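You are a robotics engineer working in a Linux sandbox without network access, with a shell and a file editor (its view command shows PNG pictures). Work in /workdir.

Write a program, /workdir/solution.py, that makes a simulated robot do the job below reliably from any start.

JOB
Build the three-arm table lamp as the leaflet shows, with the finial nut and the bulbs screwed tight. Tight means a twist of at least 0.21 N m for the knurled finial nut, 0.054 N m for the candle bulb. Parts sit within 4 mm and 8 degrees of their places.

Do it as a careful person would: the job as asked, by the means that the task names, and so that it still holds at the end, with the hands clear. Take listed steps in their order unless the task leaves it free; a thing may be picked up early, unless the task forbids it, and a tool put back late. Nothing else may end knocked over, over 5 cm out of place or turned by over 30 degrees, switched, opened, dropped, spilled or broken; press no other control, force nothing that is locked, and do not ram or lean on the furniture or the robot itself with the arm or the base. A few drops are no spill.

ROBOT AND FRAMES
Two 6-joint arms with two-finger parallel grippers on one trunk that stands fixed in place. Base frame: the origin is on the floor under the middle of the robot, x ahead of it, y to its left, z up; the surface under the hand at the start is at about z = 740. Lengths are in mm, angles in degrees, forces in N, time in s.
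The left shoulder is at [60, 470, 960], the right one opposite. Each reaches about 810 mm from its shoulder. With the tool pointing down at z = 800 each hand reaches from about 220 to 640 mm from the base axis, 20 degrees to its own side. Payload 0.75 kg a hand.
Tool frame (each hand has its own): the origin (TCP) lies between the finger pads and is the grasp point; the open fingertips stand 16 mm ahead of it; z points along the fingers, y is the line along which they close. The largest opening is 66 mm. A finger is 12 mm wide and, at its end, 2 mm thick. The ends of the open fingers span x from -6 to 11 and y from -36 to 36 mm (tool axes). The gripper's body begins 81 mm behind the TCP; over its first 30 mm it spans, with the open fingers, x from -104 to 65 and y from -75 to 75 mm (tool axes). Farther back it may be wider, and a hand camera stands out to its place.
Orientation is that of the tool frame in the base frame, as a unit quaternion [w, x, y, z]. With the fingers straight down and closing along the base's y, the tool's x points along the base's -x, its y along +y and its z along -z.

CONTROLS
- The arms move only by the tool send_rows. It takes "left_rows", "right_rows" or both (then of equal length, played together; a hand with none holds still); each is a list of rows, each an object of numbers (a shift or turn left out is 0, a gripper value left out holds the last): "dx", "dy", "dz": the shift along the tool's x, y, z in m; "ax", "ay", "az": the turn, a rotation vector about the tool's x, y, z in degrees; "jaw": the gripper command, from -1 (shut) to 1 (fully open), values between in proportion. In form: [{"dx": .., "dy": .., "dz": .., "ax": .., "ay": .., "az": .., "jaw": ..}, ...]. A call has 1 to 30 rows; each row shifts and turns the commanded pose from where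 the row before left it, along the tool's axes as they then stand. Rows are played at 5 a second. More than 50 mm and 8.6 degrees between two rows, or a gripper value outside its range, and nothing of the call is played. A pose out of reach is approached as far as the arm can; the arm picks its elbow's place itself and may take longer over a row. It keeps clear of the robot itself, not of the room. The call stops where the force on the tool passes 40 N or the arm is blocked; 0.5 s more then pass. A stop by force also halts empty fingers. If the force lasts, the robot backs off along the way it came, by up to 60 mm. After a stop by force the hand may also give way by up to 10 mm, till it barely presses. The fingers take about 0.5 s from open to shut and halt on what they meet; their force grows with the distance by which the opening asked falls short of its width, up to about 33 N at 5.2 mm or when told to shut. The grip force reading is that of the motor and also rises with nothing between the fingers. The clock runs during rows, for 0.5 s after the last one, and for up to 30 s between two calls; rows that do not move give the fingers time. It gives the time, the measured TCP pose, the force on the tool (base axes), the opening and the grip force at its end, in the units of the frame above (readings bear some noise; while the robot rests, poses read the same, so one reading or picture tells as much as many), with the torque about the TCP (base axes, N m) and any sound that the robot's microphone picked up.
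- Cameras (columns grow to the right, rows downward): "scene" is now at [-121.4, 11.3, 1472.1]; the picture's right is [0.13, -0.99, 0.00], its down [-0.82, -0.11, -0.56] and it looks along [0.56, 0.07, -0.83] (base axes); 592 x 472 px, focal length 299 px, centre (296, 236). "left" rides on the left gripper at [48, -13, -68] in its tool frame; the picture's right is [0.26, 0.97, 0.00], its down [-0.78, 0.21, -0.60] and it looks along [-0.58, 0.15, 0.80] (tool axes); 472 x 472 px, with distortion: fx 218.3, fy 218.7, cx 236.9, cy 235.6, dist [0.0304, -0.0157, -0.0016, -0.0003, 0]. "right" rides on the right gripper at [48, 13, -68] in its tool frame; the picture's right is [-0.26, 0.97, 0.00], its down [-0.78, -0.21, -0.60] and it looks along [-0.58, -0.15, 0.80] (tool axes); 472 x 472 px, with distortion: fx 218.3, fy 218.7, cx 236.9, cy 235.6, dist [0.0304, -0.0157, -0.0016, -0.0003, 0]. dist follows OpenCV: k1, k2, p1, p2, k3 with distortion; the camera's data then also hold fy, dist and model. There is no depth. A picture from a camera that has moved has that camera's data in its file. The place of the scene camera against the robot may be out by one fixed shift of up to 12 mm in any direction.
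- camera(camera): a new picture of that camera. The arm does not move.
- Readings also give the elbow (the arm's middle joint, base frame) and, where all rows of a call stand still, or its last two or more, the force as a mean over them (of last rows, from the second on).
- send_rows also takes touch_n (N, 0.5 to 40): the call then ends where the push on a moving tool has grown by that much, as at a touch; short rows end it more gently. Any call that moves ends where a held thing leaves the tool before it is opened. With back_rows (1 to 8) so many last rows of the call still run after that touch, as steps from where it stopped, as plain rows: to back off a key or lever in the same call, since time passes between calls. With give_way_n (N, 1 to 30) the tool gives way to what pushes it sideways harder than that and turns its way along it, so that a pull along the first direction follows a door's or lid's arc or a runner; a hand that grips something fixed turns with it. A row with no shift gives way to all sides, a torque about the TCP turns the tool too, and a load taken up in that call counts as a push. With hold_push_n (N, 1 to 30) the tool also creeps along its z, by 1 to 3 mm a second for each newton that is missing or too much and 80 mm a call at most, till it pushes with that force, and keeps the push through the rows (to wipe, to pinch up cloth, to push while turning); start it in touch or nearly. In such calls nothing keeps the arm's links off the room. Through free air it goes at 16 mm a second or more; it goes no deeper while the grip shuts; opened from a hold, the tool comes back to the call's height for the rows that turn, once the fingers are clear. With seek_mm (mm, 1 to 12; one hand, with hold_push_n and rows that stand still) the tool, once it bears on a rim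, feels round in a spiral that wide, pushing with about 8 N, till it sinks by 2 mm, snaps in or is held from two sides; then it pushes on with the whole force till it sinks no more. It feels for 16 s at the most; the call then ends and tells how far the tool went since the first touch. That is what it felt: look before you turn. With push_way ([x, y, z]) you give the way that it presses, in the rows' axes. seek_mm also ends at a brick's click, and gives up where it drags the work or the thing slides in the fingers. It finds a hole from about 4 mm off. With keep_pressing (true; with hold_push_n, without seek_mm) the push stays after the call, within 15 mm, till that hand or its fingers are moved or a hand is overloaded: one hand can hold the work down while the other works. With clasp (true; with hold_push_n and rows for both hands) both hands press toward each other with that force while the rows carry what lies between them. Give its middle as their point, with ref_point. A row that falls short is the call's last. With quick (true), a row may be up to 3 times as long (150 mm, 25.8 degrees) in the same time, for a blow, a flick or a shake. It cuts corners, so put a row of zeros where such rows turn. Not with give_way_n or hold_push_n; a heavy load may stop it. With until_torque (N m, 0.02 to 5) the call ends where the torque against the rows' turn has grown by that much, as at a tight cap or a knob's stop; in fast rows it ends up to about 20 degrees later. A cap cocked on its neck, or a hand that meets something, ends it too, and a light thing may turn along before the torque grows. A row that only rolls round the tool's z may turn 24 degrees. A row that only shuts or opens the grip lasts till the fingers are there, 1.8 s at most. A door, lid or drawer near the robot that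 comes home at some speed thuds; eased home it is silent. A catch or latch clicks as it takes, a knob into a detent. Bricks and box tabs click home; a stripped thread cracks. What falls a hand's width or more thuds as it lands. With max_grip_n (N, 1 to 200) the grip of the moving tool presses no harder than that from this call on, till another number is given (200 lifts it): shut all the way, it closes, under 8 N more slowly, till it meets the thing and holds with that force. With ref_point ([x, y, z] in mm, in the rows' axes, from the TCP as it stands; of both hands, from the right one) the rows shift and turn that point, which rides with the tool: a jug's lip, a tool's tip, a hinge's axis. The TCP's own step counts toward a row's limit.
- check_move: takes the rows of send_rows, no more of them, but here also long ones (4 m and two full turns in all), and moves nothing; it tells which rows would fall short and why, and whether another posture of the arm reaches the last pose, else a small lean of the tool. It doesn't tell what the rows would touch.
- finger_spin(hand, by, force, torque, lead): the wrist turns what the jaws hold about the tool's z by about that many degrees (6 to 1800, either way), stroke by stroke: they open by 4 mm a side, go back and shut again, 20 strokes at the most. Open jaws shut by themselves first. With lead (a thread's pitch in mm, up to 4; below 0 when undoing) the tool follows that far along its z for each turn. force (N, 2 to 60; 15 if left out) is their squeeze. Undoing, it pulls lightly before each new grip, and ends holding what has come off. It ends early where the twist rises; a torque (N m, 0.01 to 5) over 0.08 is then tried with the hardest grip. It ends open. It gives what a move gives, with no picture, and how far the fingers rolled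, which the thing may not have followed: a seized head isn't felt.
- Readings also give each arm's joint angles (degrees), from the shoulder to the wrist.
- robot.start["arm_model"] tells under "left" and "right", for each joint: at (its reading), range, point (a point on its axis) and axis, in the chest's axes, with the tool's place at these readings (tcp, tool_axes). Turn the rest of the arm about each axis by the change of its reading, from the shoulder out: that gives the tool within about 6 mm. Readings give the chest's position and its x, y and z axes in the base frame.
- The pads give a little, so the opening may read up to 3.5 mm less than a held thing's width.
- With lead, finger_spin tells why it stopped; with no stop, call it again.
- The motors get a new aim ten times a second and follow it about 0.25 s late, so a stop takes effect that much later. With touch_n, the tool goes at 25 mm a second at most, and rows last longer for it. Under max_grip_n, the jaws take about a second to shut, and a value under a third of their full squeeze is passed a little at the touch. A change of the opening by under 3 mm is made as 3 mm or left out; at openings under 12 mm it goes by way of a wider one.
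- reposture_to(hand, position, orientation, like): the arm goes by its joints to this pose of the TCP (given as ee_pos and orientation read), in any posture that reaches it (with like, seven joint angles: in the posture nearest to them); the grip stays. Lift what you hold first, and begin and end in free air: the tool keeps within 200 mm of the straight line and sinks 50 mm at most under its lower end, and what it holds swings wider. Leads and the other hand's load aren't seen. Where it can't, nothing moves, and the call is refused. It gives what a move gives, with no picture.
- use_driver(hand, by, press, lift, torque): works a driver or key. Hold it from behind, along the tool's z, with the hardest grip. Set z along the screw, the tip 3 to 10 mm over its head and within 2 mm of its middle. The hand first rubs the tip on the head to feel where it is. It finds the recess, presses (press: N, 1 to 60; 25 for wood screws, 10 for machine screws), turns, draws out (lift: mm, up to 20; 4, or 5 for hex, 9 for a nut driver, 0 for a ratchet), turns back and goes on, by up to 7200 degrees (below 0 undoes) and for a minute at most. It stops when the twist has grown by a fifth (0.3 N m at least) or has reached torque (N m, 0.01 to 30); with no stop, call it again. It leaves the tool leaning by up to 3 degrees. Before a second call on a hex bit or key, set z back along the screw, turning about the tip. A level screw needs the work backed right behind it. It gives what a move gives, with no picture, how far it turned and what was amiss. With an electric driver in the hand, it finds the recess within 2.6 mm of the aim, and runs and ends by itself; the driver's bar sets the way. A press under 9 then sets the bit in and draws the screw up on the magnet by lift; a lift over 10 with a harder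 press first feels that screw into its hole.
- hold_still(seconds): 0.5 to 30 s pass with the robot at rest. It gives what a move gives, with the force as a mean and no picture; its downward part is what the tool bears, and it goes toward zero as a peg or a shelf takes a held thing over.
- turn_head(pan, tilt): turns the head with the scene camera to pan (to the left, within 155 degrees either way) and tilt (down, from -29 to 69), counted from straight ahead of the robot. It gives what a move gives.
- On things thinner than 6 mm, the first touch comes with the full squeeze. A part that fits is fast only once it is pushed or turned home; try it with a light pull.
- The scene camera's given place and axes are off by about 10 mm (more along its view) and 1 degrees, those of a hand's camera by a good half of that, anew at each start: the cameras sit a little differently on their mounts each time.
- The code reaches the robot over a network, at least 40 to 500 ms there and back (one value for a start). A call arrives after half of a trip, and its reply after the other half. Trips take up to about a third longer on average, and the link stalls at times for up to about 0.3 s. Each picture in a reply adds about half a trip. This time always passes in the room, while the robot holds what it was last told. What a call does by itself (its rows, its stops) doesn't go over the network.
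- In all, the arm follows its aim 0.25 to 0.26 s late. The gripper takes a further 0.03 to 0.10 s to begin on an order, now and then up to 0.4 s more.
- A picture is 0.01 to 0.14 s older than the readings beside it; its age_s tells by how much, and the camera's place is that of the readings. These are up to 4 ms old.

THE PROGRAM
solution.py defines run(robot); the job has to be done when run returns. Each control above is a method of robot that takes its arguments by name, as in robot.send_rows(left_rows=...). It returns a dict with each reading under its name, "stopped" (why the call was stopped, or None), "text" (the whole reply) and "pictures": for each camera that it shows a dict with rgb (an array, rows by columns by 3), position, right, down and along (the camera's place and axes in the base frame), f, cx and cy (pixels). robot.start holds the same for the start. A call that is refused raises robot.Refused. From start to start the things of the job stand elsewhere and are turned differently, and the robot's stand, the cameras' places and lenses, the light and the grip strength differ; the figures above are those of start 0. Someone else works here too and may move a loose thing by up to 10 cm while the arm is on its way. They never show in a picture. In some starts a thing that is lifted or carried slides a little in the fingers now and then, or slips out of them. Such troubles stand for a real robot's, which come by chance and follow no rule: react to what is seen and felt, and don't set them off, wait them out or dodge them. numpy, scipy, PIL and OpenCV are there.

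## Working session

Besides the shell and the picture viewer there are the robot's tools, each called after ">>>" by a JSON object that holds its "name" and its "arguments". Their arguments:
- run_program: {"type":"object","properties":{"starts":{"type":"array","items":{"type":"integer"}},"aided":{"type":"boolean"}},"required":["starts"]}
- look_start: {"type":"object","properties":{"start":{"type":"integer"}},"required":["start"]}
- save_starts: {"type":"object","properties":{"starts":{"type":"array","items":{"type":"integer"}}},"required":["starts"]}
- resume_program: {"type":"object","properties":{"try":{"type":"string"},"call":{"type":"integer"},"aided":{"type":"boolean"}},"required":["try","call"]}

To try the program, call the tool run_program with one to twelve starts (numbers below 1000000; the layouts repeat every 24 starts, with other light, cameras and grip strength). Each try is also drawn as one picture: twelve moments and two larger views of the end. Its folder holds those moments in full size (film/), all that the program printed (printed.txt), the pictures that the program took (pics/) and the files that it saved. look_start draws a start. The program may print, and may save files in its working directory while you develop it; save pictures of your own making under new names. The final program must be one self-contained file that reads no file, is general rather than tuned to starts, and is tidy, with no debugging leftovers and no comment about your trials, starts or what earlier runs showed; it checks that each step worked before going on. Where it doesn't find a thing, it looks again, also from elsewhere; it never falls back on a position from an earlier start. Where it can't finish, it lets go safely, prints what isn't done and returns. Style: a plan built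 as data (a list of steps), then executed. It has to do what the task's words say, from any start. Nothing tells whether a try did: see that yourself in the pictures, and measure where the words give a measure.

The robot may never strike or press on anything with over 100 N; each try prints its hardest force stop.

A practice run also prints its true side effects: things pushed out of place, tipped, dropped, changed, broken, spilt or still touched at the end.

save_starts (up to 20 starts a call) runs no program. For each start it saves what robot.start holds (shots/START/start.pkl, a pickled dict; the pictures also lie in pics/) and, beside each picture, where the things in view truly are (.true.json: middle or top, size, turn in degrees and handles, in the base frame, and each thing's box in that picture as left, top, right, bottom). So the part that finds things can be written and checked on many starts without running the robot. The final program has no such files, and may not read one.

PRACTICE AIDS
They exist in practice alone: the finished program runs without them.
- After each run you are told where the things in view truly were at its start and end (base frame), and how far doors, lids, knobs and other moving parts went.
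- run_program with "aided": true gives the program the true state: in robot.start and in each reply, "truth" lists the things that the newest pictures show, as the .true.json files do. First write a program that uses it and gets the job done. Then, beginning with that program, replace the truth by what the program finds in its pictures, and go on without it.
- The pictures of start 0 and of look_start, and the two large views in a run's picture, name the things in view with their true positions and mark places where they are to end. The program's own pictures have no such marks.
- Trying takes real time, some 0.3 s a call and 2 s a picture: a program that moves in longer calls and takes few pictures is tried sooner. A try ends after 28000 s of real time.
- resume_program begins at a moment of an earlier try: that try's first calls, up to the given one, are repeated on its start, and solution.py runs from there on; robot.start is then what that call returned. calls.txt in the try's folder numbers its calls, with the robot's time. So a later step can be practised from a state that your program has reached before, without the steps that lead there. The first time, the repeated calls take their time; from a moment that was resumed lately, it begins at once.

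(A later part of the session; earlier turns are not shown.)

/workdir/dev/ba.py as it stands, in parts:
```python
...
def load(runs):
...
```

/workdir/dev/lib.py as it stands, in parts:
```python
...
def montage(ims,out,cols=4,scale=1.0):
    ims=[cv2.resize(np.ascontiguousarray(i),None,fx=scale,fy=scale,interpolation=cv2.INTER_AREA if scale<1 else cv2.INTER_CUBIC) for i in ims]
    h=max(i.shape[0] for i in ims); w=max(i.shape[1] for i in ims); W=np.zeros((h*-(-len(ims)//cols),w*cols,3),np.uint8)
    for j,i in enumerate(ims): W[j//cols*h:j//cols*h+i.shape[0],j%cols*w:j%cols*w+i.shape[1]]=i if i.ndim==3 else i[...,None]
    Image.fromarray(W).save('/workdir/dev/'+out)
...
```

```bash
cd /workdir/dev; cat src/30_view.py src/35_calibrate.py src/40_fit.py
```

```text
# ------------------------------------------------------------------ pictures

class View:
    """A picture from a hand's camera, with the arm's readings at that moment."""

    def __init__(self, arm, picture, joints, opening):
        self.arm, self.joints, self.opening = arm, joints, opening
        self.rgb = np.ascontiguousarray(picture["rgb"], np.uint8)
        self.focal = np.array([picture["f"], picture.get("fy", picture["f"])], float)
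        self.centre = np.array([picture["cx"], picture["cy"]], float) - 0.5
        self.distortion = np.array(picture.get("dist", np.zeros(5)), float)
        self.size = np.array(self.rgb.shape[1::-1])
        self.floats = self.kinds = None
        self.place()

    @property
    def colour(self):
        if self.floats is None:
            self.floats = self.rgb * self.arm.balance
        return self.floats

    @property
    def stuff(self):
        if self.kinds is None:
            self.kinds = stuff_map(cv2.GaussianBlur(self.colour, (0, 0), 0.6))
        return self.kinds

    def place(self):
        self.tool = self.arm.tool(self.joints)
        self.camera = self.arm.camera(self.joints, self.arm.errors)
        self.eye, self.fingers = self.camera[:3, 3], None

    def pixels(self, points):
        """Where points of the room lie in the picture; far outside if they are behind the camera."""
        local = (points - self.eye) @ self.camera[:3, :3]
        x, y = np.moveaxis(local[..., :2] / np.maximum(local[..., 2:], 1e-3), -1, 0)
        k1, k2, p1, p2, _ = self.distortion
        r2 = np.minimum(x * x + y * y, 2.5)
        scale = 1 + k1 * r2 + k2 * r2 * r2
        bent = np.stack([x * scale + 2 * p1 * x * y + p2 * (r2 + 2 * x * x),
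                         y * scale + 2 * p2 * x * y + p1 * (r2 + 2 * y * y)], -1)
        return np.where((local[..., 2:] > 5) & (r2[..., None] < 2.5), bent * self.focal + self.centre, -1e3)

    def slopes(self, pixels):
        """The lines of sight through pixels, as x and y per unit of depth in the camera's frame."""
        matrix = np.array([[self.focal[0], 0, self.centre[0]], [0, self.focal[1], self.centre[1]], [0, 0, 1]])
        return cv2.undistortPoints(np.asarray(pixels, float).reshape(-1, 1, 2), matrix, self.distortion)[:, 0]

    def rays(self, pixels):
        slopes = self.slopes(pixels)
        return unit(np.c_[slopes, np.ones(len(slopes))] @ self.camera[:3, :3].T)

    def hand_distance(self):
        """For every fourth pixel, how far away the hand's own fingers are; infinite where they don't show."""
        if self.fingers is None:
            grid = np.stack(np.meshgrid(*[np.arange(0, size + 3, 4) for size in self.size]), -1)
            rays = self.rays(grid) @ self.tool[:3, :3]
            eye, nearest = carried(inverse(self.tool), self.eye), np.full(len(rays), np.inf)
            for side, (normals, offsets) in itertools.product((1, -1), FINGER_WALLS):
                mirror = np.array([1, side, 1])
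                room = offsets + 0.9 - normals @ (eye * mirror - [0, self.opening / 2, 0])
                speed = (rays * mirror) @ normals.T + 1e-12
                first, last = np.where(speed < 0, room / speed, 0).max(1), np.where(speed > 0, room / speed, 1e3).min(1)
                nearest = np.where(first < last, np.minimum(nearest, first), nearest)
            self.fingers = cv2.erode(nearest.reshape(grid.shape[:2]).astype(np.float32), np.ones((2, 2)), anchor=(0, 0))
        return self.fingers

    def shows(self, pixels, distance=np.inf):
        """Whether something at these pixels, so far away, is in the picture and not behind a finger."""
        inside = ((pixels > 2) & (pixels < self.size - 3)).all(-1)
        cell = np.where(inside[..., None], pixels // 4, 0).astype(int)
        return inside & (self.hand_distance()[cell[..., 1], cell[..., 0]] >= distance)

    def sample(self, image, pixels):
        flat = pixels.reshape(len(pixels), -1, 2).astype(np.float32)
        return cv2.remap(image, flat, None, cv2.INTER_LINEAR).reshape(pixels.shape[:-1] + image.shape[2:])


# ------------------------------------------------------------------ calibration

def find_tracks(views):
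    """Spots that show in several pictures: rows of (picture, spot, slope x, slope y)."""
    sift, spots = cv2.SIFT_create(700, contrastThreshold=0.01), []
    for view in views:
        own = [other.rgb.max(2) for other in views if other.arm is view.arm]
        fingers = cv2.dilate((np.median(own, 0) < 55).astype(np.uint8), np.ones((11, 11), np.uint8))
        keys, marks = sift.detectAndCompute(cv2.cvtColor(view.rgb, cv2.COLOR_RGB2GRAY), 1 - fingers)
        spots.append((view.slopes(np.array([key.pt for key in keys]) - 0.25), unit(np.sqrt(marks)).astype(np.float32)))
    parent = {}

    def root(item):
        while parent.setdefault(item, item) != item:
            item = parent[item]
        return item

    for i, j in itertools.combinations(range(len(views)), 2):
        likeness = spots[i][1] @ spots[j][1].T
        best, second = np.argsort(-likeness, 1)[:, :2].T
        own = np.arange(len(best))
        clear = (1 - likeness[own, best] < 0.6 * (1 - likeness[own, second])) & (likeness.argmax(0)[best] == own)
        own, best = own[clear], best[clear]
        if len(own) < 12:
            continue
        _, agree = cv2.findEssentialMat(spots[i][0][own], spots[j][0][best], np.eye(3), cv2.RANSAC, 0.99,
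                                        0.8 / views[i].focal[0], 40)
        if agree is not None and agree.sum() >= max(11, len(own) / 3):
            for a, b in np.c_[own, best][agree[:, 0] > 0]:
                parent[root((i, a))] = root((j, b))
    groups = {}
    for item in list(parent):
        groups.setdefault(root(item), []).append(item)
    tracks = [group for group in groups.values() if 3 <= len(group) == len({i for i, _ in group})]
    return np.array([(i, number, *spots[i][0][k]) for number, track in enumerate(tracks) for i, k in track])


def summed(index, values, count):
    total = np.zeros((count,) + values.shape[1:])
    np.add.at(total, index, values)
    return total


def calibrate(arms, views, tracks=None, WOBBLE=np.array([0.1] * 3 + [0.02] * 3)):
    """Finds the arms' errors from a set of overlapping pictures.  Returns the spots' places in the room."""
    tracks = find_tracks(views) if tracks is None else tracks
    shot, spot, seen = tracks[:, 0].astype(int), tracks[:, 1].astype(int), tracks[:, 2:]
    count, size, spots = len(views), len(Arm.SPREAD), spot.max() + 1
    spread = np.r_[np.tile(Arm.SPREAD, len(arms)), np.tile(WOBBLE, count)]
    unknown = np.zeros(len(spread))
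    points = None
    for round_ in range(22):
        cameras, chain = np.zeros((count, 4, 4)), np.zeros((count, 6, len(unknown)))
        for i, view in enumerate(views):
            own, wobble = arms.index(view.arm) * size, len(arms) * size + 6 * i
            tried = unknown[own:own + size] + 0.01 * np.vstack([np.zeros(size), np.eye(size)])
            poses = view.arm.camera(view.joints, tried)
            chain[i, :, own:own + size] = to_step(inverse(poses[0]) @ poses[1:]).T / 0.01
            chain[i, :, wobble:wobble + 6] = np.eye(6)
            cameras[i] = poses[0] @ from_step(unknown[wobble:wobble + 6])
        turns, eyes = cameras[shot, :3, :3], cameras[shot, :3, 3]
        if points is None or round_ in (4, 8):
            rays = unit(np.einsum("nij,nj->ni", turns, np.c_[seen, np.ones(len(seen))]))
            across = np.eye(3) - rays[:, :, None] * rays[:, None]
            normal = summed(spot, across, spots) + 1e-6 * np.eye(3)
            points = np.linalg.solve(normal, summed(spot, across @ eyes[..., None], spots))[..., 0]
            usable = (np.linalg.eigvalsh(normal)[:, 0] > 0.01)[spot]
        local = np.einsum("nji,nj->ni", turns, points[spot] - eyes)
        depth = np.maximum(local[:, 2:], 30)
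        miss = (local[:, :2] / depth - seen) * views[0].focal[0]
        tolerance = max(0.35, 10 * 0.7 ** round_)
        weight = usable * (local[:, 2] > 30) / (1 + (length(miss) / tolerance) ** 2) / tolerance ** 2
        by_local = np.concatenate([np.tile(np.eye(2), (len(miss), 1, 1)), -(local[:, :2] / depth)[..., None]], 2)
        by_local *= (views[0].focal[0] / depth)[..., None]
        by_pose = np.concatenate([-by_local, np.radians(np.cross(by_local, local[:, None]))], 2)
        by_point = by_local @ turns.transpose(0, 2, 1)
        pose_t, point_t = (part.transpose(0, 2, 1) * weight[:, None, None] for part in (by_pose, by_point))
        loose = np.linalg.inv(summed(spot, point_t @ by_point, spots) + 1e-6 * np.eye(3))
        pull = summed(spot, point_t @ miss[..., None], spots)
        link = np.zeros((spots, count, 6, 3))
        link[spot, shot] = pose_t @ by_point
        link = link.reshape(spots, -1, 3)
        eased = link @ loose
        stiffness = -np.tensordot(eased, link, ([0, 2], [0, 2]))
        for i, block in enumerate(summed(shot, pose_t @ by_pose, count)):
            stiffness[6 * i:6 * i + 6, 6 * i:6 * i + 6] += block
        slope = summed(shot, pose_t @ miss[..., None], count).ravel() - (eased @ pull).sum(0)[:, 0]
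        chain = chain.reshape(6 * count, -1)
        information = chain.T @ stiffness @ chain + np.diag(spread ** -2.0)
        change = -np.linalg.solve(information, chain.T @ slope + unknown / spread ** 2)
        unknown += change
        points -= (loose @ (pull + ((chain @ change) @ link)[..., None]))[..., 0]
    for k, arm in enumerate(arms):
        arm.errors = unknown[k * size:(k + 1) * size]
    for view in views:
        view.place()
    good = usable & (length(miss) < 1)
    calibrate.debug = dict(wobble=unknown[len(arms) * size:].reshape(-1, 6), good=np.bincount(shot[good], minlength=count), med=np.median(length(miss)[usable]), sd=np.sqrt(np.diag(np.linalg.inv(information)))[:2*size], cameras=cameras)
    return points[np.bincount(spot[good], minlength=spots) >= 3]


def balance_colours(arm, views):
    """Takes out the camera's colour cast, by the green of the mat."""
    pixels = np.vstack([view.rgb[::4, ::4] for view in views if view.arm is arm])
    hue, saturation, value = np.moveaxis(cv2.cvtColor(pixels, cv2.COLOR_RGB2HSV), -1, 0)
    green = np.median(pixels[(hue > 40) & (hue < 80) & (saturation > 35) & (value > 60)], 0)
    arm.balance = (np.array([0.83, 1, 0.82]) * 120 / green).astype(np.float32)


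# ------------------------------------------------------------------ measuring a part in pictures

def ramp(value, zero, one):
    return np.clip((value - zero) / (one - zero), 0, 1)


def stuff_map(rgb):
    """For each pixel, how well its colour fits each kind of stuff."""
    hue, saturation, value = np.moveaxis(cv2.cvtColor(rgb / np.float32(255), cv2.COLOR_RGB2HSV), -1, 0)
    red = (hue + 180) % 360 - 180
    mat = ramp(hue, 75, 95) * ramp(hue, 185, 170) * ramp(saturation, 0.07, 0.13)
    yellow = ramp(hue, 28, 36) * ramp(hue, 80, 66)
    fits = np.zeros((9,) + hue.shape, np.float32)
    fits[FELT] = mat
    fits[BRASS] = yellow * np.maximum(ramp(saturation + (hue - 42) * 0.022, 0.56, 0.7), ramp(value, 0.85, 0.95))
    fits[BLUE] = ramp(hue, 186, 194) * ramp(hue, 240, 225) * ramp(saturation, 0.15, 0.3)
    fits[PINK] = ramp(red, -50, -35) * ramp(red, 20, 10) * ramp(saturation, 0.08, 0.16) * ramp(value, 0.1, 0.18)
    fits[WHITE] = ramp(saturation, 0.42, 0.3) * (1 - mat) * (1 - fits[PINK]) * (1 - fits[BLUE]) * ramp(value, 0.15, 0.28)
    fits[BLACK] = ramp(value, 0.33, 0.2) * ramp(saturation * value, 0.07, 0.04)
    fits[STEEL] = ramp(saturation, 0.45, 0.3) * (1 - 0.7 * mat)
    fits[WOOD] = ramp(hue, 20, 26) * ramp(hue, 48, 42) * ramp(saturation, 0.25, 0.35) * ramp(saturation, 0.85, 0.72)
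    return np.moveaxis(fits * 255, 0, -1).astype(np.uint8)


@dataclass
class Sighting:
    """The lines of a shape that should show in one view."""
    view: View
    points: np.ndarray      # in the shape's frame
    pixels: np.ndarray
    normals: np.ndarray     # across the lines, in the picture
    stuff: np.ndarray       # before and beyond each line


def sight(shape, pose, view, others=(), count=60):
    eye = carried(inverse(pose), view.eye)
    spacing = max(2.5 * length(eye - shape.middle) / view.focal[0], min(4.0, 8 * shape.reach / count))
    points, across, stuff = shape.edges(eye, spacing)
    placed, across = carried(pose, points), across @ pose[:3, :3].T
    pixels, distance = view.pixels(placed), length(placed - view.eye)
    along = unit(view.pixels(placed + 0.5 * np.cross(across, unit(placed - view.eye))) - pixels)
    normals = along[:, ::-1] * [1, -1]
    normals *= np.sign(np.sum(normals * (view.pixels(placed + 0.5 * across) - pixels), 1))[:, None]
    shown = view.shows(pixels, distance)
    for other in others:
        if shown.any() and other.may_hide(view.eye, carried(pose, shape.middle), shape.reach):
            back = inverse(other.pose)
            shown[shown] = other.shape.meets(carried(back, view.eye), carried(back, placed[shown]))[1] > distance[shown] - 1
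    return Sighting(view, points[shown], pixels[shown], normals[shown], stuff[shown])


def find_edges(seen, reach):
    """Searches across each line: the offsets of the edges met, in pixels, and how well each fits the line."""
    offsets = np.arange(-reach - 2.0, reach + 2.1, 0.5)
    lines = seen.pixels[:, None] + offsets[:, None] * seen.normals[:, None]
    along = seen.normals[:, None, ::-1] * [1, -1]
    strips = [seen.view.sample(seen.view.colour, lines + side * along) for side in (-1, 0, 1)]
    middle = sum(strips) / 3
    rise = length(middle[:, 5:-3] - middle[:, 3:-5])
    sideways = length(strips[2] - strips[0])[:, 4:-4] / 2
    before, at, after = rise[:, :-2], rise[:, 1:-1], rise[:, 2:]
    peak = (at > before) & (at >= after)
    places = offsets[5:-5] + 0.25 * np.where(peak, (after - before) / np.maximum(2 * at - before - after, 1e-6), 0)
    worth = peak * ramp(at, 2, 9) * ramp(sideways[:, 1:-1] / (at + 1e-6), 0.9, 0.45) * (0.75 + 0.25 * ramp(at, 9, 40))
    fits = seen.view.sample(seen.view.stuff, lines) / 255
    row = np.arange(len(lines))
    for side, (own, far) in enumerate([(slice(2, -8), slice(8, -2)), (slice(8, -2), slice(2, -8))]):
        stuff, outline = seen.stuff[:, side], (seen.stuff[:, 1 - side] == NOTHING)[:, None]
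        match = fits[row, :, stuff]
        worth *= np.where(stuff[:, None] == NOTHING, 1, np.where(
            outline, (0.3 + 0.7 * match[:, own]) * (1 - 0.5 * match[:, far]), 0.7 + 0.3 * match[:, own]))
    return places, worth


@dataclass
class Fit:
    pose: np.ndarray
    support: float      # the share of the shape's lines that were met by fitting edges
    doubt: np.ndarray   # what is left of the spread


def fit(shape, pose, views, spread, axes=None, others=(), reaches=(5, 2.5, 1.2), carriers=None):
    """Moves a shape till its lines lie on edges in the pictures.

    The pose may be off by `spread` along and about `axes`.  With `carriers`, one pose for each view,
    the pose counts from those, as for a thing that is held.
    """
    axes = shift(carried(pose, shape.middle)) if axes is None else axes
    carriers = [np.eye(4)] * len(views) if carriers is None else carriers
    rest, spread, step = inverse(axes) @ pose, np.maximum(spread, 1e-3), np.zeros(6)
    support, information = 0.0, np.diag(spread ** -2.0)
    for reach in reaches:
        nudged = axes @ from_step(step + 0.05 * np.vstack([np.zeros(6), np.eye(6)])) @ rest
        found = []
        for view, carrier in zip(views, carriers):
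            seen = sight(shape, carrier @ nudged[0], view, others)
            if len(seen.points) > 3:
                moved = view.pixels(carried(carrier @ nudged[1:], seen.points)) - seen.pixels
                found.append((np.sum(moved * seen.normals, -1).T / 0.05, *find_edges(seen, reach + 1.5)))
        if not found:
            return Fit(pose, 0.0, spread)
        slopes, places, worth = map(np.vstack, zip(*found))
        change = np.zeros(6)
        for width in np.geomspace(reach, max(0.45, reach / 3.5), 6):
            miss = places - (slopes @ change)[:, None]
            pull = worth * np.exp(-0.5 * (miss / width) ** 2)
            pull /= pull.sum(1, keepdims=True) + 0.25
            weight = pull.sum(1) / (2 * width) ** 2
            information = slopes.T @ (slopes * weight[:, None]) + np.diag(spread ** -2.0)
            change += np.linalg.solve(information, slopes.T @ (pull * miss).sum(1) / (2 * width) ** 2
                                      - (step + change) / spread ** 2)
        step += change
        support = np.mean((worth * np.exp(-0.5 * ((places - (slopes @ change)[:, None]) / 0.8) ** 2)).max(1))
    return Fit(axes @ from_step(step) @ rest, support, np.sqrt(np.diag(np.linalg.inv(information))))
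```

```bash
cd /workdir/dev; cat lib.py; cat ../solution.py; cat base1.py
```

```text
"""dev loader: executes the source modules into this namespace"""
import glob as _g, os as _o
for _f in sorted(_g.glob('/workdir/dev/src/*.py')):
    exec(compile(open(_f).read(), _f, 'exec'), globals())
np.set_printoptions(suppress=True, linewidth=200, precision=2)
import pickle, sys, time
def q_of(r,h): return np.array(r[h+'_joint angles'],float)[[0,1,3,4,5,6]]
def ee_of(r,h):
    q=r[h+'_orientation']; T=shift(r[h+'_ee_pos']); T[:3,:3]=Rotation.from_quat([q[1],q[2],q[3],q[0]]).as_matrix(); return T
def cam_of(P):
    T=shift(P['position']); u,_,v=np.linalg.svd(np.array([P['right'],P['down'],P['along']]).T); T[:3,:3]=u@v; return T
def load_views(run,source='cam',upto=999):
    arms=[Arm('left'),Arm('right')]; V=[]; L=pickle.load(open(f'/workdir/runs/{run}/log.pkl','rb'))
    for i,e in enumerate(L[:upto]):
        if e['name']=='camera' and e['kw']['camera']!='scene':
            h=e['kw']['camera']; a=arms[h=='right']; P=e['r']['pictures'][h]
            q={'cam':a.backward(cam_of(P)@inverse(a.given_mount)),'ee':a.backward(ee_of(e['last'],h)),'q':q_of(e['last'],h)}
            v=View(a,P,q[source],e['last'][h+'_gripper_width']); v.qs=q; v.truth=e['r'].get('truth'); v.index=i; V.append(v)
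    return arms,V,L
from PIL import Image
def montage(ims,out,cols=4,scale=1.0):
    ims=[cv2.resize(np.ascontiguousarray(i),None,fx=scale,fy=scale,interpolation=cv2.INTER_AREA if scale<1 else cv2.INTER_CUBIC) for i in ims]
    h=max(i.shape[0] for i in ims); w=max(i.shape[1] for i in ims); W=np.zeros((h*-(-len(ims)//cols),w*cols,3),np.uint8)
    for j,i in enumerate(ims): W[j//cols*h:j//cols*h+i.shape[0],j%cols*w:j%cols*w+i.shape[1]]=i if i.ndim==3 else i[...,None]
    Image.fromarray(W).save('/workdir/dev/'+out)
S7=[0,3,5,6,9,10,13,14,19,20,21,23]
def calibrated(run,upto=999,cal=None):
    arms,V,L=load_views(run,upto=upto); f=f'/workdir/dev/cal_{cal or run}.pkl'
    if not _o.path.exists(f):
        P=calibrate(arms,[v for v in V if v.index<38 or run[:3]!='007']); pickle.dump(([a.errors for a in arms],P),open(f,'wb'))
    E,P=pickle.load(open(f,'rb'))
    for a,e in zip(arms,E): a.errors=e
    for v in V: v.place()
    for a in arms: balance_colours(a,V)
    return arms,V,L,P
def ortho(v,T,ur,vr,s=3,grid=10,gamma=1):
    """picture on the plane of T's x (right) and y (up)"""
    u,w=np.meshgrid(np.arange(ur[0],ur[1],1/s),np.arange(vr[1],vr[0],-1/s))
    px=v.pixels(carried(T,np.stack([u,w,0*u],-1).reshape(-1,3))).reshape(u.shape+(2,)).astype(np.float32)
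    im=cv2.remap(np.clip((v.rgb/255.)**gamma*255,0,255).astype(np.uint8),px,None,cv2.INTER_CUBIC)
    if grid:
        ov=im.copy()
        for a in range(int(np.ceil(ur[0]/grid))*grid,int(ur[1]),grid):
            x=int(round((a-ur[0])*s)); cv2.line(ov,(x,0),(x,im.shape[0]),(255,0,0) if a==0 else (0,255,255),1)
        for a in range(int(np.ceil(vr[0]/grid))*grid,int(vr[1]),grid):
            y=int(round((vr[1]-a)*s)); cv2.line(ov,(0,y),(im.shape[1],y),(255,0,0) if a==0 else (0,255,255),1)
        im=cv2.addWeighted(im,.72,ov,.28,0)
        for a in range(int(np.ceil(ur[0]/grid/2))*grid*2,int(ur[1]),grid*2): cv2.putText(im,str(a),(int((a-ur[0])*s)-8,10),0,.35,(255,0,0))
        for a in range(int(np.ceil(vr[0]/grid/2))*grid*2,int(vr[1]),grid*2): cv2.putText(im,str(a),(0,int((vr[1]-a)*s)+3),0,.35,(255,0,0))
    return im
def plane(o,u,w):
    T=shift(o); T[:3,:3]=np.array([u,w,np.cross(u,w)],float).T; return T
def draw(v,shape,pose,im=None,s=1,o=(0,0),col=(255,0,0),others=()):
    seen=sight(shape,pose,v,others,count=200)
    for p,n in zip(seen.pixels,seen.normals):
        q=(p-o+.5)*s-.5; t=n[::-1]*[1,-1]*1.5
        cv2.line(im,tuple(((q-t)*16).astype(int).tolist()),tuple(((q+t)*16).astype(int).tolist()),col,1,cv2.LINE_AA,4)
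    return im
def crop(v,shape,pose,size=300,pad=1.25,others=(),gamma=.75):
    px=v.pixels(carried(pose,shape.skin)); px=px[(px>-500).all(1)]; c=(px.min(0)+px.max(0))/2; r=max((px.max(0)-px.min(0)).max()/2*pad,12); s=size/(2*r); o=c-r
    im=cv2.warpAffine(np.clip((v.rgb/255)**gamma*255,0,255).astype(np.uint8),np.array([[s,0,(.5-o[0])*s-.5],[0,s,(.5-o[1])*s-.5]]),(size,size),flags=cv2.INTER_CUBIC)
    return draw(v,shape,pose,im,s,o,others=others)
NAMES={'lamp foot':'foot','brass stem':'stem','china bead':'bead','lamp hub':'hub','hub cover':'cover','lamp arm':'arm','drip pan':'pan','candle sleeve':'sleeve','tulip shade':'shade'}
def things_of(t): return t['things'] if isinstance(t,dict) else t
def near_views(V,p,n): return sorted([v for v in V if v.shows(v.pixels(p))],key=lambda v:length(v.eye-p))[:n]
def align_truth(arms,V,truth,reaches=(9,5,2.5,1.2)):
    A=[]
    for th in things_of(truth):
        k=NAMES[th['name']]
        if k in('arm','foot','shade') or th['tilt']>3: continue
        T=shift(*th['centre'][:2],th['foot_top_z'][0]); f=fit(SHAPES[k],T,near_views(V,T[:3,3],14)[-8:] if reaches[0]>5 else near_views(V,T[:3,3],10),np.array([10,10,5,0,0,0.]),reaches=reaches)
        if f.support>.35: A.append(np.r_[T[:3,3],f.pose[:3,3]])
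    A=np.array(A); m=A.mean(0); R,_=Rotation.align_vectors(A[:,:3]-m[:3],A[:,3:]-m[3:]); G=shift(m[:3]); G[:3,:3]=R.as_matrix(); G=G@shift(-m[3:])
    for a in arms: a.level=G@a.level
    for v in V: v.place()
    return carried(G,A[:,3:])-A[:,:3]
def start0():
    arms,V,L,P=calibrated('006_start0'); align_truth(arms,V,L[0]['r'].get('truth') or V[0].truth) if 0 else None
    import json; truth=json.load(open(_g.glob('/workdir/shots/0/pics/*scene*.true.json')[0]))
    align_truth(arms,V,truth); W=[]
    for run,lo in (('005_start0',0),('008_start0',40)):
        for v in load_views(run)[1]:
            if v.index>lo: v.arm=arms[v.arm.side=='right']; v.place(); W.append(v)
    e=align_truth(arms,W+V,truth,(3,1.5)); print(e.std(0))
    return arms,W,V,truth
def tune(shape,cases,sigma=1.0,reach=4,fixed=()):
    """one step of outline regression; cases = [(pose, views)]"""
    out=[]
    for body in shape.bodies:
        if not isinstance(body,Lathe): out.append(body); continue
        A=[];PL=[];WO=[];O=body.outline;n=len(O)
        for pose,views in cases:
            for v in views:
                s=sight(shape,pose,v,count=150)
                if len(s.points)<4: continue
                pl,wo=find_edges(s,reach); p=s.points-body.at; rz=np.c_[np.hypot(p[:,0],p[:,1]),p[:,2]]
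                t=np.clip(np.einsum('nkd,kd->nk',rz[:,None]-O,body.runs)/np.maximum((body.runs**2).sum(1),1e-9),0,1); d=length(rz[:,None]-O-t[...,None]*body.runs); k=d.argmin(1); i=np.arange(len(k)); t=t[i,k]; on=d[i,k]<.05
                er=unit(p*[1,1,0]); g=np.stack([np.sum((v.pixels(carried(pose,s.points+.1*e))-s.pixels)*s.normals,1)/.1 for e in (er,UP)],1)
                J=np.zeros((len(k),n,2)); J[i,k]+=g*(1-t)[:,None]; J[i,(k+1)%n]+=g*t[:,None]
                A.append(J.reshape(len(k),-1)[on]);PL.append(pl[on]);WO.append(wo[on])
        A,PL,WO=map(np.vstack,(A,PL,WO)); x=np.zeros(2*n)
        D=np.eye(2*n)/sigma; same=[]
        for a in range(n):
            if O[a,0]==0: D[2*a,2*a]=1e3
            if O[a,1]==0: D[2*a+1,2*a+1]=1e3
            for b in range(a):
                for c in (0,1):
                    if O[a,c]==O[b,c] and (a-b==1 or a-b==n-1): r=np.zeros(2*n); r[2*a+c]=300; r[2*b+c]=-300; same.append(r)
        D=np.vstack([D]+same)
        for w in np.geomspace(reach*.7,.6,10):
            miss=PL-(A@x)[:,None]; pull=WO*np.exp(-.5*(miss/w)**2); pull/=pull.sum(1,keepdims=True)+.25
            x+=np.linalg.solve(A.T@(A*pull.sum(1)[:,None])/10+D.T@D,A.T@(pull*miss).sum(1)/10-D.T@D@x)
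        out.append(Lathe(body.stuff,(O+x.reshape(-1,2)).round(2)*(O!=0),body.at))
    return Shape(*out)
def outlines(shape): return [[tuple(float(round(c,1)) for c in p) for p in b.outline] for b in shape.bodies if isinstance(b,Lathe)]
import math
import numpy as np
import cv2
from scipy.spatial.transform import Rotation as Rot

def rx(a):
    c, s = math.cos(math.radians(a)), math.sin(math.radians(a))
    return np.array([[1, 0, 0], [0, c, -s], [0, s, c]])
def ry(a):
    c, s = math.cos(math.radians(a)), math.sin(math.radians(a))
    return np.array([[c, 0, s], [0, 1, 0], [-s, 0, c]])
def rz(a):
    c, s = math.cos(math.radians(a)), math.sin(math.radians(a))
    return np.array([[c, -s, 0], [s, c, 0], [0, 0, 1]])
def qR(q):
    return Rot.from_quat([q[1], q[2], q[3], q[0]]).as_matrix()
def Rq(R):
    q = Rot.from_matrix(R).as_quat(); return [float(q[3]), float(q[0]), float(q[1]), float(q[2])]
def rotvec(R): return Rot.from_matrix(R).as_rotvec(degrees=True)
def turn(v): return Rot.from_rotvec(v, degrees=True).as_matrix()
def unit(v):
    v = np.asarray(v, float); return v / np.linalg.norm(v)
DOWN = np.diag([-1., 1., -1.])
SHOULDER = {'left': np.array([60., 470., 960.]), 'right': np.array([60., -470., 960.])}
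SIGN = {'left': np.array([-1, 1, 1, -1, 1, -1.]), 'right': np.ones(6)}
UPPER, FORE, HAND, CRANK = 305.94, 300., 199.7, 11.31
LIMITS = np.array([[-175, 175], [-104, 70], [2, 178], [-175, 175], [-105, 126], [-175, 175.]])
LINK_TOOL = np.array([[0, 0, 1], [0, 1, 0], [-1, 0, 0.]])
def fk(h, q, links=False):
    a = q * SIGN[h]
    R1 = rz(a[0])
    elbow = SHOULDER[h] + R1 @ ry(a[1] + CRANK)[:, 2] * UPPER
    R3 = R1 @ ry(a[1] + a[2] - 90)
    wrist = elbow + R3[:, 0] * FORE
    R = R3 @ rx(a[3]) @ ry(a[4]) @ rx(a[5]) @ LINK_TOOL
    p = wrist + R[:, 2] * HAND
    return (p, R, elbow, wrist) if links else (p, R)
def ik(h, p, R, flip=False):
    w = np.asarray(p) - R[:, 2] * HAND - SHOULDER[h]
    d = np.linalg.norm(w)
    if d > UPPER + FORE - 0.5 or d < 100: return None
    q1 = math.degrees(math.atan2(w[1], w[0]))
    el = math.degrees(math.atan2(math.hypot(w[0], w[1]), w[2]))
    al = math.degrees(math.acos((UPPER**2 + d * d - FORE**2) / (2 * UPPER * d)))
    be = math.degrees(math.acos((UPPER**2 + FORE**2 - d * d) / (2 * UPPER * FORE)))
    q2 = el - al - CRANK
    q3 = 180 - be + CRANK
    M = (rz(q1) @ ry(q2 + q3 - 90)).T @ R @ LINK_TOOL.T
    s = -1 if flip else 1
    q5 = s * math.degrees(math.acos(max(-1, min(1, M[0, 0]))))
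    q4 = math.degrees(math.atan2(s * M[1, 0], -s * M[2, 0]))
    q6 = math.degrees(math.atan2(s * M[0, 1], s * M[0, 2]))
    return np.array([q1, q2, q3, q4, q5, q6]) * SIGN[h]
def joints(r, h):
    return np.array(r[h + '_joint angles'], float)[[0, 1, 3, 4, 5, 6]]
CAM_AT = {'left': np.array([48., -13, -68]), 'right': np.array([48., 13, -68])}
def _cam(s):
    M = np.array([[-0.26 * s, 0.97, 0], [-0.78, -0.21 * s, -0.6], [-0.58, -0.15 * s, 0.8]]).T
    u, _, v = np.linalg.svd(M); return u @ v
CAM_AXES = {'left': _cam(-1), 'right': _cam(1)}
import pickle, time
LOG = []
class Bot:
    def __init__(s, robot):
        s.r = robot; s.last = robot.start; s.cmd = {}
        for h in ('left', 'right'):
            s.cmd[h] = s.pose(h)
    def pose(s, h):
        return np.array(s.last[h + '_ee_pos'], float), qR(s.last[h + '_orientation'])
    def call(s, name, **kw):
        t=time.time()
        r = getattr(s.r, name)(**kw)
        if 'left_ee_pos' in r: s.last = r
        LOG.append(dict(name=name, kw=kw, r=r, last={k:v for k,v in s.last.items() if k not in ('pictures','truth')}, cmd=dict(s.cmd), t=time.time()-t))
        return r
    def play(s, h, poses, jaw=None, quiet=False, **kw):
        rows = []; p0, R0 = s.cmd[h]
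        for p, R in poses:
            d = R0.T @ (p - p0) / 1000; a = rotvec(R0.T @ R)
            rows.append(dict(dx=d[0], dy=d[1], dz=d[2], ax=a[0], ay=a[1], az=a[2])); p0, R0 = p, R
        if jaw is not None: rows[0]['jaw'] = jaw
        s.cmd[h] = (p0, R0)
        for i in range(0, len(rows), 30):
            r = s.call('send_rows', **{h + '_rows': rows[i:i + 30]}, **kw)
        pm, Rm = s.pose(h)
        if not quiet: print(len(LOG), h, 'cmd', p0.round(1), 'err', (pm - p0).round(1), rotvec(Rm @ R0.T).round(1), 'F', r[h + '_wrist_force'], r['stopped'], r['clock'], [k for k in r if 'reach' in k or 'short' in k])
        return r
    def move(s, h, p, R, step=35., astep=7., **kw):
        p = np.array(p, float); p0, R0 = s.cmd[h]
        rv = rotvec(R0.T @ R)
        n = max(1, int(math.ceil(max(np.linalg.norm(p - p0) / step, np.linalg.norm(rv) / astep))))
        return s.play(h, [(p0 + (p - p0) * (i + 1) / n, R0 @ turn(rv * (i + 1) / n)) for i in range(n)], **kw)
    def goq(s, h, q, **kw):
        q0 = ik(h, *s.cmd[h])
        for n in range(1, 200):
            P = [fk(h, q0 + (q - q0) * i / n) for i in range(n + 1)]
            if all(np.linalg.norm(a[0] - b[0]) < 42 and np.linalg.norm(rotvec(a[1].T @ b[1])) < 8.2 for a, b in zip(P, P[1:])): break
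        return s.play(h, P[1:], **kw)
    def pic(s, h):
        return s.call('camera', camera=h)['pictures'][h]
def dump():
    pickle.dump(LOG, open('log.pkl', 'wb'))
def view_pose(h, at, look, prefer=None):
    """joint angles that put the camera at `at`, looking along `look`."""
    look = unit(look); best = None
    e1 = unit(np.cross(look, [0.01, 0.02, 1])); e2 = np.cross(look, e1)
    for a in range(0, 360, 5):
        C = np.array([e1, e2, look]).T @ rz(a)
        R = C @ CAM_AXES[h].T
        p = np.array(at) - R @ CAM_AT[h]
        q = ik(h, p, R)
        if q is None or (q < LIMITS[:, 0] + 8).any() or (q > LIMITS[:, 1] - 8).any() or q[2] < 28 or q[4] < 15 or abs(q[3]) > 110: continue
        pts = [p + R @ np.array(v) for v in [(0, 36, 16), (0, -36, 16), (65, 75, -81), (65, -75, -81), (-104, 40, -81), (-104, -40, -81), (-20,75,-81), (-20,-75,-81)]]
        low = min(v[2] for v in pts)
        cost = -low + 0.1 * abs(q[5]) + 0.1 * abs(q[3])
        if best is None or cost < best[0]: best = (cost, q, low, p)
    return best
def goto(b,h,at,look,tgt=None):
    v=view_pose(h,at,look if tgt is None else np.array(tgt)-at)
    if v is None: print('no pose',at); return False
    p,R=fk(h,v[1]); print(h,at,v[1].round(),round(v[2]),(p+R@[0,36,16]).round(),(p+R@[0,-36,16]).round())
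    if b: b.goq(h,v[1],quiet=True); b.call('hold_still',seconds=.6); b.pic(h)
    return True
def run(robot):
    b=Bot(robot) if robot else None
    if b: LOG.append(dict(name='start',kw={},r=robot.start))
    q=ik('left',np.array([340,50,1000.]),DOWN)
    if b: b.goq('left',ik('left',np.array([340,200,1000.]),DOWN),quiet=True)
    goto(b,'right',np.array([340,-150,1035.]),[0,1,0])
    if b:
      for yaw,jaw in ((0,1),(45,1),(90,1),(135,1),(180,1),(90,-1),(0,-1),(-45,0),(-90,0)):
        qq=q.copy(); qq[5]-=yaw
        b.goq('left',qq,quiet=True,jaw=jaw); b.call('hold_still',seconds=1); b.pic('right'); b.pic('left')
      b.goq('left',ik('left',np.array([340,300,1000.]),DOWN),quiet=True,jaw=1)
    for at,tgt in (([380,-420,960],[450,-330,780]),([440,-480,910],[480,-380,765]),([500,-400,930],[540,-370,765]),([320,-410,915],[385,-290,800]),([265,-335,905],[385,-270,800]),([260,-240,900],[385,-250,800]),([325,-180,915],[385,-240,800]),([420,-290,970],[385,-270,800]),([400,-330,960],[385,-290,830])):
        goto(b,'right',np.array(at,float),None,tgt)
    if b: dump()
import pickle, time
LOG = []
class Bot:
    def __init__(s, robot):
        s.r = robot; s.last = robot.start; s.cmd = {}
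        for h in ('left', 'right'):
            s.cmd[h] = s.pose(h)
    def pose(s, h):
        return np.array(s.last[h + '_ee_pos'], float), qR(s.last[h + '_orientation'])
    def call(s, name, **kw):
        t=time.time()
        r = getattr(s.r, name)(**kw)
        if 'left_ee_pos' in r: s.last = r
        LOG.append(dict(name=name, kw=kw, r=r, last={k:v for k,v in s.last.items() if k not in ('pictures','truth')}, cmd=dict(s.cmd), t=time.time()-t))
        return r
    def play(s, h, poses, jaw=None, quiet=False, **kw):
        rows = []; p0, R0 = s.cmd[h]
        for p, R in poses:
            d = R0.T @ (p - p0) / 1000; a = rotvec(R0.T @ R)
            rows.append(dict(dx=d[0], dy=d[1], dz=d[2], ax=a[0], ay=a[1], az=a[2])); p0, R0 = p, R
        if jaw is not None: rows[0]['jaw'] = jaw
        s.cmd[h] = (p0, R0)
        for i in range(0, len(rows), 30):
            r = s.call('send_rows', **{h + '_rows': rows[i:i + 30]}, **kw)
        pm, Rm = s.pose(h)
        if not quiet: print(len(LOG), h, 'cmd', p0.round(1), 'err', (pm - p0).round(1), rotvec(Rm @ R0.T).round(1), 'F', r[h + '_wrist_force'], r['stopped'], r['clock'], [k for k in r if 'reach' in k or 'short' in k])
        return r
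    def move(s, h, p, R, step=35., astep=7., **kw):
        p = np.array(p, float); p0, R0 = s.cmd[h]
        rv = rotvec(R0.T @ R)
        n = max(1, int(math.ceil(max(np.linalg.norm(p - p0) / step, np.linalg.norm(rv) / astep))))
        return s.play(h, [(p0 + (p - p0) * (i + 1) / n, R0 @ turn(rv * (i + 1) / n)) for i in range(n)], **kw)
    def goq(s, h, q, **kw):
        q0 = ik(h, *s.cmd[h])
        for n in range(1, 200):
            P = [fk(h, q0 + (q - q0) * i / n) for i in range(n + 1)]
            if all(np.linalg.norm(a[0] - b[0]) < 42 and np.linalg.norm(rotvec(a[1].T @ b[1])) < 8.2 for a, b in zip(P, P[1:])): break
        return s.play(h, P[1:], **kw)
    def pic(s, h):
        return s.call('camera', camera=h)['pictures'][h]
def dump():
    pickle.dump(LOG, open('log.pkl', 'wb'))
def view_pose(h, at, look, prefer=None):
    """joint angles that put the camera at `at`, looking along `look`."""
    look = unit(look); best = None
    e1 = unit(np.cross(look, [0.01, 0.02, 1])); e2 = np.cross(look, e1)
    for a in range(0, 360, 5):
        C = np.array([e1, e2, look]).T @ rz(a)
        R = C @ CAM_AXES[h].T
        p = np.array(at) - R @ CAM_AT[h]
        q = ik(h, p, R)
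        if q is None or (q < LIMITS[:, 0] + 8).any() or (q > LIMITS[:, 1] - 8).any() or q[2] < 28 or q[4] < 15 or abs(q[3]) > 110: continue
        pts = [p + R @ np.array(v) for v in [(0, 36, 16), (0, -36, 16), (65, 75, -81), (65, -75, -81), (-104, 40, -81), (-104, -40, -81), (-20,75,-81), (-20,-75,-81)]]
        low = min(v[2] for v in pts)
        cost = -low + 0.1 * abs(q[5]) + 0.1 * abs(q[3])
        if best is None or cost < best[0]: best = (cost, q, low, p)
    return best
```

View /workdir/start0/pics/000_scene.png

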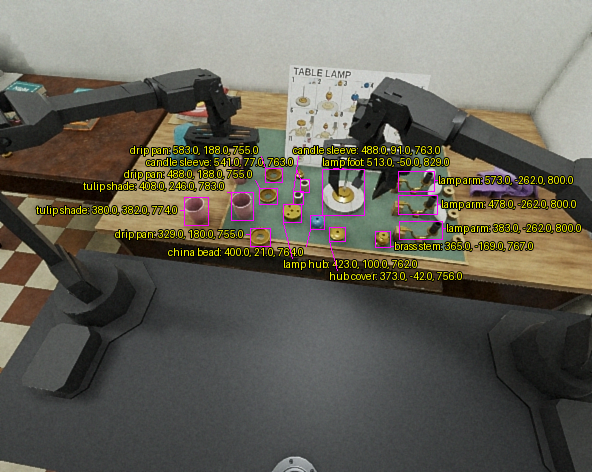

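```bash
cd /workdir; cat shots/0/pics/*scene*.true.json | python3 -c "
import json,sys
t=json.load(sys.stdin)
print(type(t), t.keys() if isinstance(t,dict) else '')
for th in (t['things'] if isinstance(t,dict) else t): print(th)
"; ls runs/008_start0 runs/008_start0/pics | head -80; cat runs/008_start0/printed.txt | tail -40
```

```text
<class 'dict'> dict_keys(['time_s', 'things'])
{'name': 'lamp foot', 'centre': [513.0, -50.0, 829.0], 'size': [132.0, 132.0, 160.0], 'yaw': -90.0, 'tilt': 0, 'foot_top_z': [749.0, 909.0], 'box': [322, 169, 364, 215]}
{'name': 'brass stem', 'centre': [365.0, -169.0, 767.0], 'size': [41.0, 41.0, 36.0], 'yaw': 66.0, 'tilt': 0, 'foot_top_z': [749.0, 785.0], 'box': [375, 231, 390, 247]}
{'name': 'china bead', 'centre': [400.0, 21.0, 764.0], 'size': [41.0, 41.0, 30.0], 'yaw': -114.0, 'tilt': 0, 'foot_top_z': [749.0, 779.0], 'box': [310, 215, 324, 229]}
{'name': 'lamp hub', 'centre': [423.0, 100.0, 762.0], 'size': [56.0, 56.0, 26.0], 'yaw': -90.0, 'tilt': 0, 'foot_top_z': [749.0, 775.0], 'box': [283, 204, 301, 222]}
{'name': 'hub cover', 'centre': [373.0, -42.0, 756.0], 'size': [47.0, 47.0, 14.0], 'yaw': -90.0, 'tilt': 0, 'foot_top_z': [749.0, 763.0], 'box': [329, 227, 345, 241]}
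{'name': 'lamp arm', 'centre': [383.0, -262.0, 800.0], 'size': [103.0, 31.0, 79.0], 'yaw': -90.0, 'tilt': 2, 'foot_top_z': [759.0, 841.0], 'box': [399, 221, 442, 239]}
{'name': 'drip pan', 'centre': [329.0, 180.0, 755.0], 'size': [58.0, 58.0, 12.0], 'yaw': 77.0, 'tilt': 0, 'foot_top_z': [749.0, 761.0], 'box': [250, 228, 270, 246]}
{'name': 'candle sleeve', 'centre': [541.0, 77.0, 763.0], 'size': [29.0, 29.0, 28.0], 'yaw': 12.0, 'tilt': 0, 'foot_top_z': [749.0, 777.0], 'box': [300, 179, 309, 192]}
{'name': 'tulip shade', 'centre': [408.0, 246.0, 783.0], 'size': [57.0, 54.0, 68.0], 'yaw': 79.0, 'tilt': 0, 'foot_top_z': [749.0, 817.0], 'box': [231, 192, 253, 220]}
{'name': 'lamp arm', 'centre': [478.0, -262.0, 800.0], 'size': [103.0, 31.0, 79.0], 'yaw': -90.0, 'tilt': 2, 'foot_top_z': [759.0, 841.0], 'box': [398, 195, 437, 214]}
{'name': 'drip pan', 'centre': [488.0, 188.0, 755.0], 'size': [58.0, 58.0, 12.0], 'yaw': -90.0, 'tilt': 0, 'foot_top_z': [749.0, 761.0], 'box': [259, 188, 277, 204]}
{'name': 'candle sleeve', 'centre': [488.0, 91.0, 763.0], 'size': [29.0, 29.0, 28.0], 'yaw': 56.0, 'tilt': 0, 'foot_top_z': [749.0, 777.0], 'box': [293, 191, 303, 204]}
{'name': 'tulip shade', 'centre': [380.0, 382.0, 774.0], 'size': [57.0, 54.0, 68.0], 'yaw': -44.0, 'tilt': 0, 'foot_top_z': [740.0, 808.0], 'box': [184, 197, 208, 225]}
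{'name': 'lamp arm', 'centre': [573.0, -262.0, 800.0], 'size': [103.0, 31.0, 79.0], 'yaw': -90.0, 'tilt': 2, 'foot_top_z': [759.0, 841.0], 'box': [398, 171, 434, 191]}
{'name': 'drip pan', 'centre': [583.0, 188.0, 755.0], 'size': [58.0, 58.0, 12.0], 'yaw': -90.0, 'tilt': 0, 'foot_top_z': [749.0, 761.0], 'box': [265, 168, 282, 182]}
{'name': 'candle sleeve', 'centre': [543.0, -159.0, 763.0], 'size': [29.0, 29.0, 28.0], 'yaw': -45.0, 'tilt': 0, 'foot_top_z': [749.0, 777.0]}
runs/008_start0:
calls.txt
film
film.png
log.pkl
pics
printed.txt
solution.py

runs/008_start0/pics:
000_left.json
000_left.png
000_right.json
000_right.png
000_scene.json
000_scene.png
005_right.json
005_right.png
009_right.json
009_right.png
010_left.json
010_left.png
014_right.json
014_right.png
015_left.json
015_left.png
019_right.json
019_right.png
020_left.json
020_left.png
024_right.json
024_right.png
025_left.json
025_left.png
029_right.json
029_right.png
030_left.json
030_left.png
034_right.json
034_right.png
035_left.json
035_left.png
039_right.json
039_right.png
040_left.json
040_left.png
044_right.json
044_right.png
045_left.json
045_left.png
049_right.json
049_right.png
050_left.json
050_left.png
055_right.json
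055_right.png
059_right.json
059_right.png
062_right.json
062_right.png
066_right.json
066_right.png
070_right.json
070_right.png
073_right.json
073_right.png
077_right.json
077_right.png
081_right.json
081_right.png
085_right.json
085_right.png
right [ 340. -150. 1035.] [ 39.   9. 100.  59.  54. -90.] 1024 [ 303.  -58. 1024.] [ 374.  -47. 1026.]
right [ 380. -420.  960.] [ 15.  10. 111.  -3.  62. -50.] 872 [ 374. -372.  873.] [ 440. -400.  872.]
right [ 440. -480.  910.] [  5.  20. 106.  -0.  53. -78.] 826 [ 423. -430.  826.] [ 494. -439.  826.]
right [ 500. -400.  930.] [ 17.  39.  74. -16.  81. -46.] 834 [ 484. -377.  835.] [ 550. -405.  834.]
right [ 320. -410.  915.] [ 14.   1. 132.  18.  41. -71.] 844 [ 317. -340.  845.] [ 386. -361.  844.]
right [ 265. -335.  905.] [ 31.  -2. 138.   3.  28. -12.] 837 [ 304. -274.  837.] [ 350. -329.  838.]
right [ 260. -240.  900.] [ 46.   7. 128. -18.  36.  52.] 831 [ 324. -210.  831.] [ 334. -281.  832.]
right [ 325. -180.  915.] [ 40.  19. 107.   0.  55.  69.] 830 [ 376. -184.  830.] [ 342. -247.  832.]
right [ 420. -290.  970.] [  9.  15. 117.  53.  58.  65.] 875 [ 438. -268.  875.] [ 366. -270.  878.]
right [ 400. -330.  960.] [ 37.   9. 118. -25.  51. -89.] 865 [ 373. -337.  865.] [ 418. -281.  865.]
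```

```bash
cd /workdir/dev; cat > t19.py <<'E'
from lib import *
ims=[np.array(Image.open(f'/workdir/runs/008_start0/pics/{n:03d}_right.png').convert('RGB')) for n in (55,59,62,66,70,73,77,81,85)]
montage([np.clip((i/255.)**.75*255,0,255).astype(np.uint8) for i in ims],'a.png',3,1.2)
E
OPENBLAS_NUM_THREADS=1 python3 t19.py; ls /workdir/runs/005_start0/pics | grep png; ls /workdir/pics
```

```text
000_left.png
000_right.png
000_scene.png
005_left.png
010_left.png
015_left.png
020_left.png
026_left.png
031_left.png
036_left.png
041_left.png
046_left.png
053_right.png
058_right.png
063_right.png
068_right.png
073_right.png
078_right.png
083_right.png
088_right.png
093_right.png
098_right.png
103_right.png
108_right.png
```

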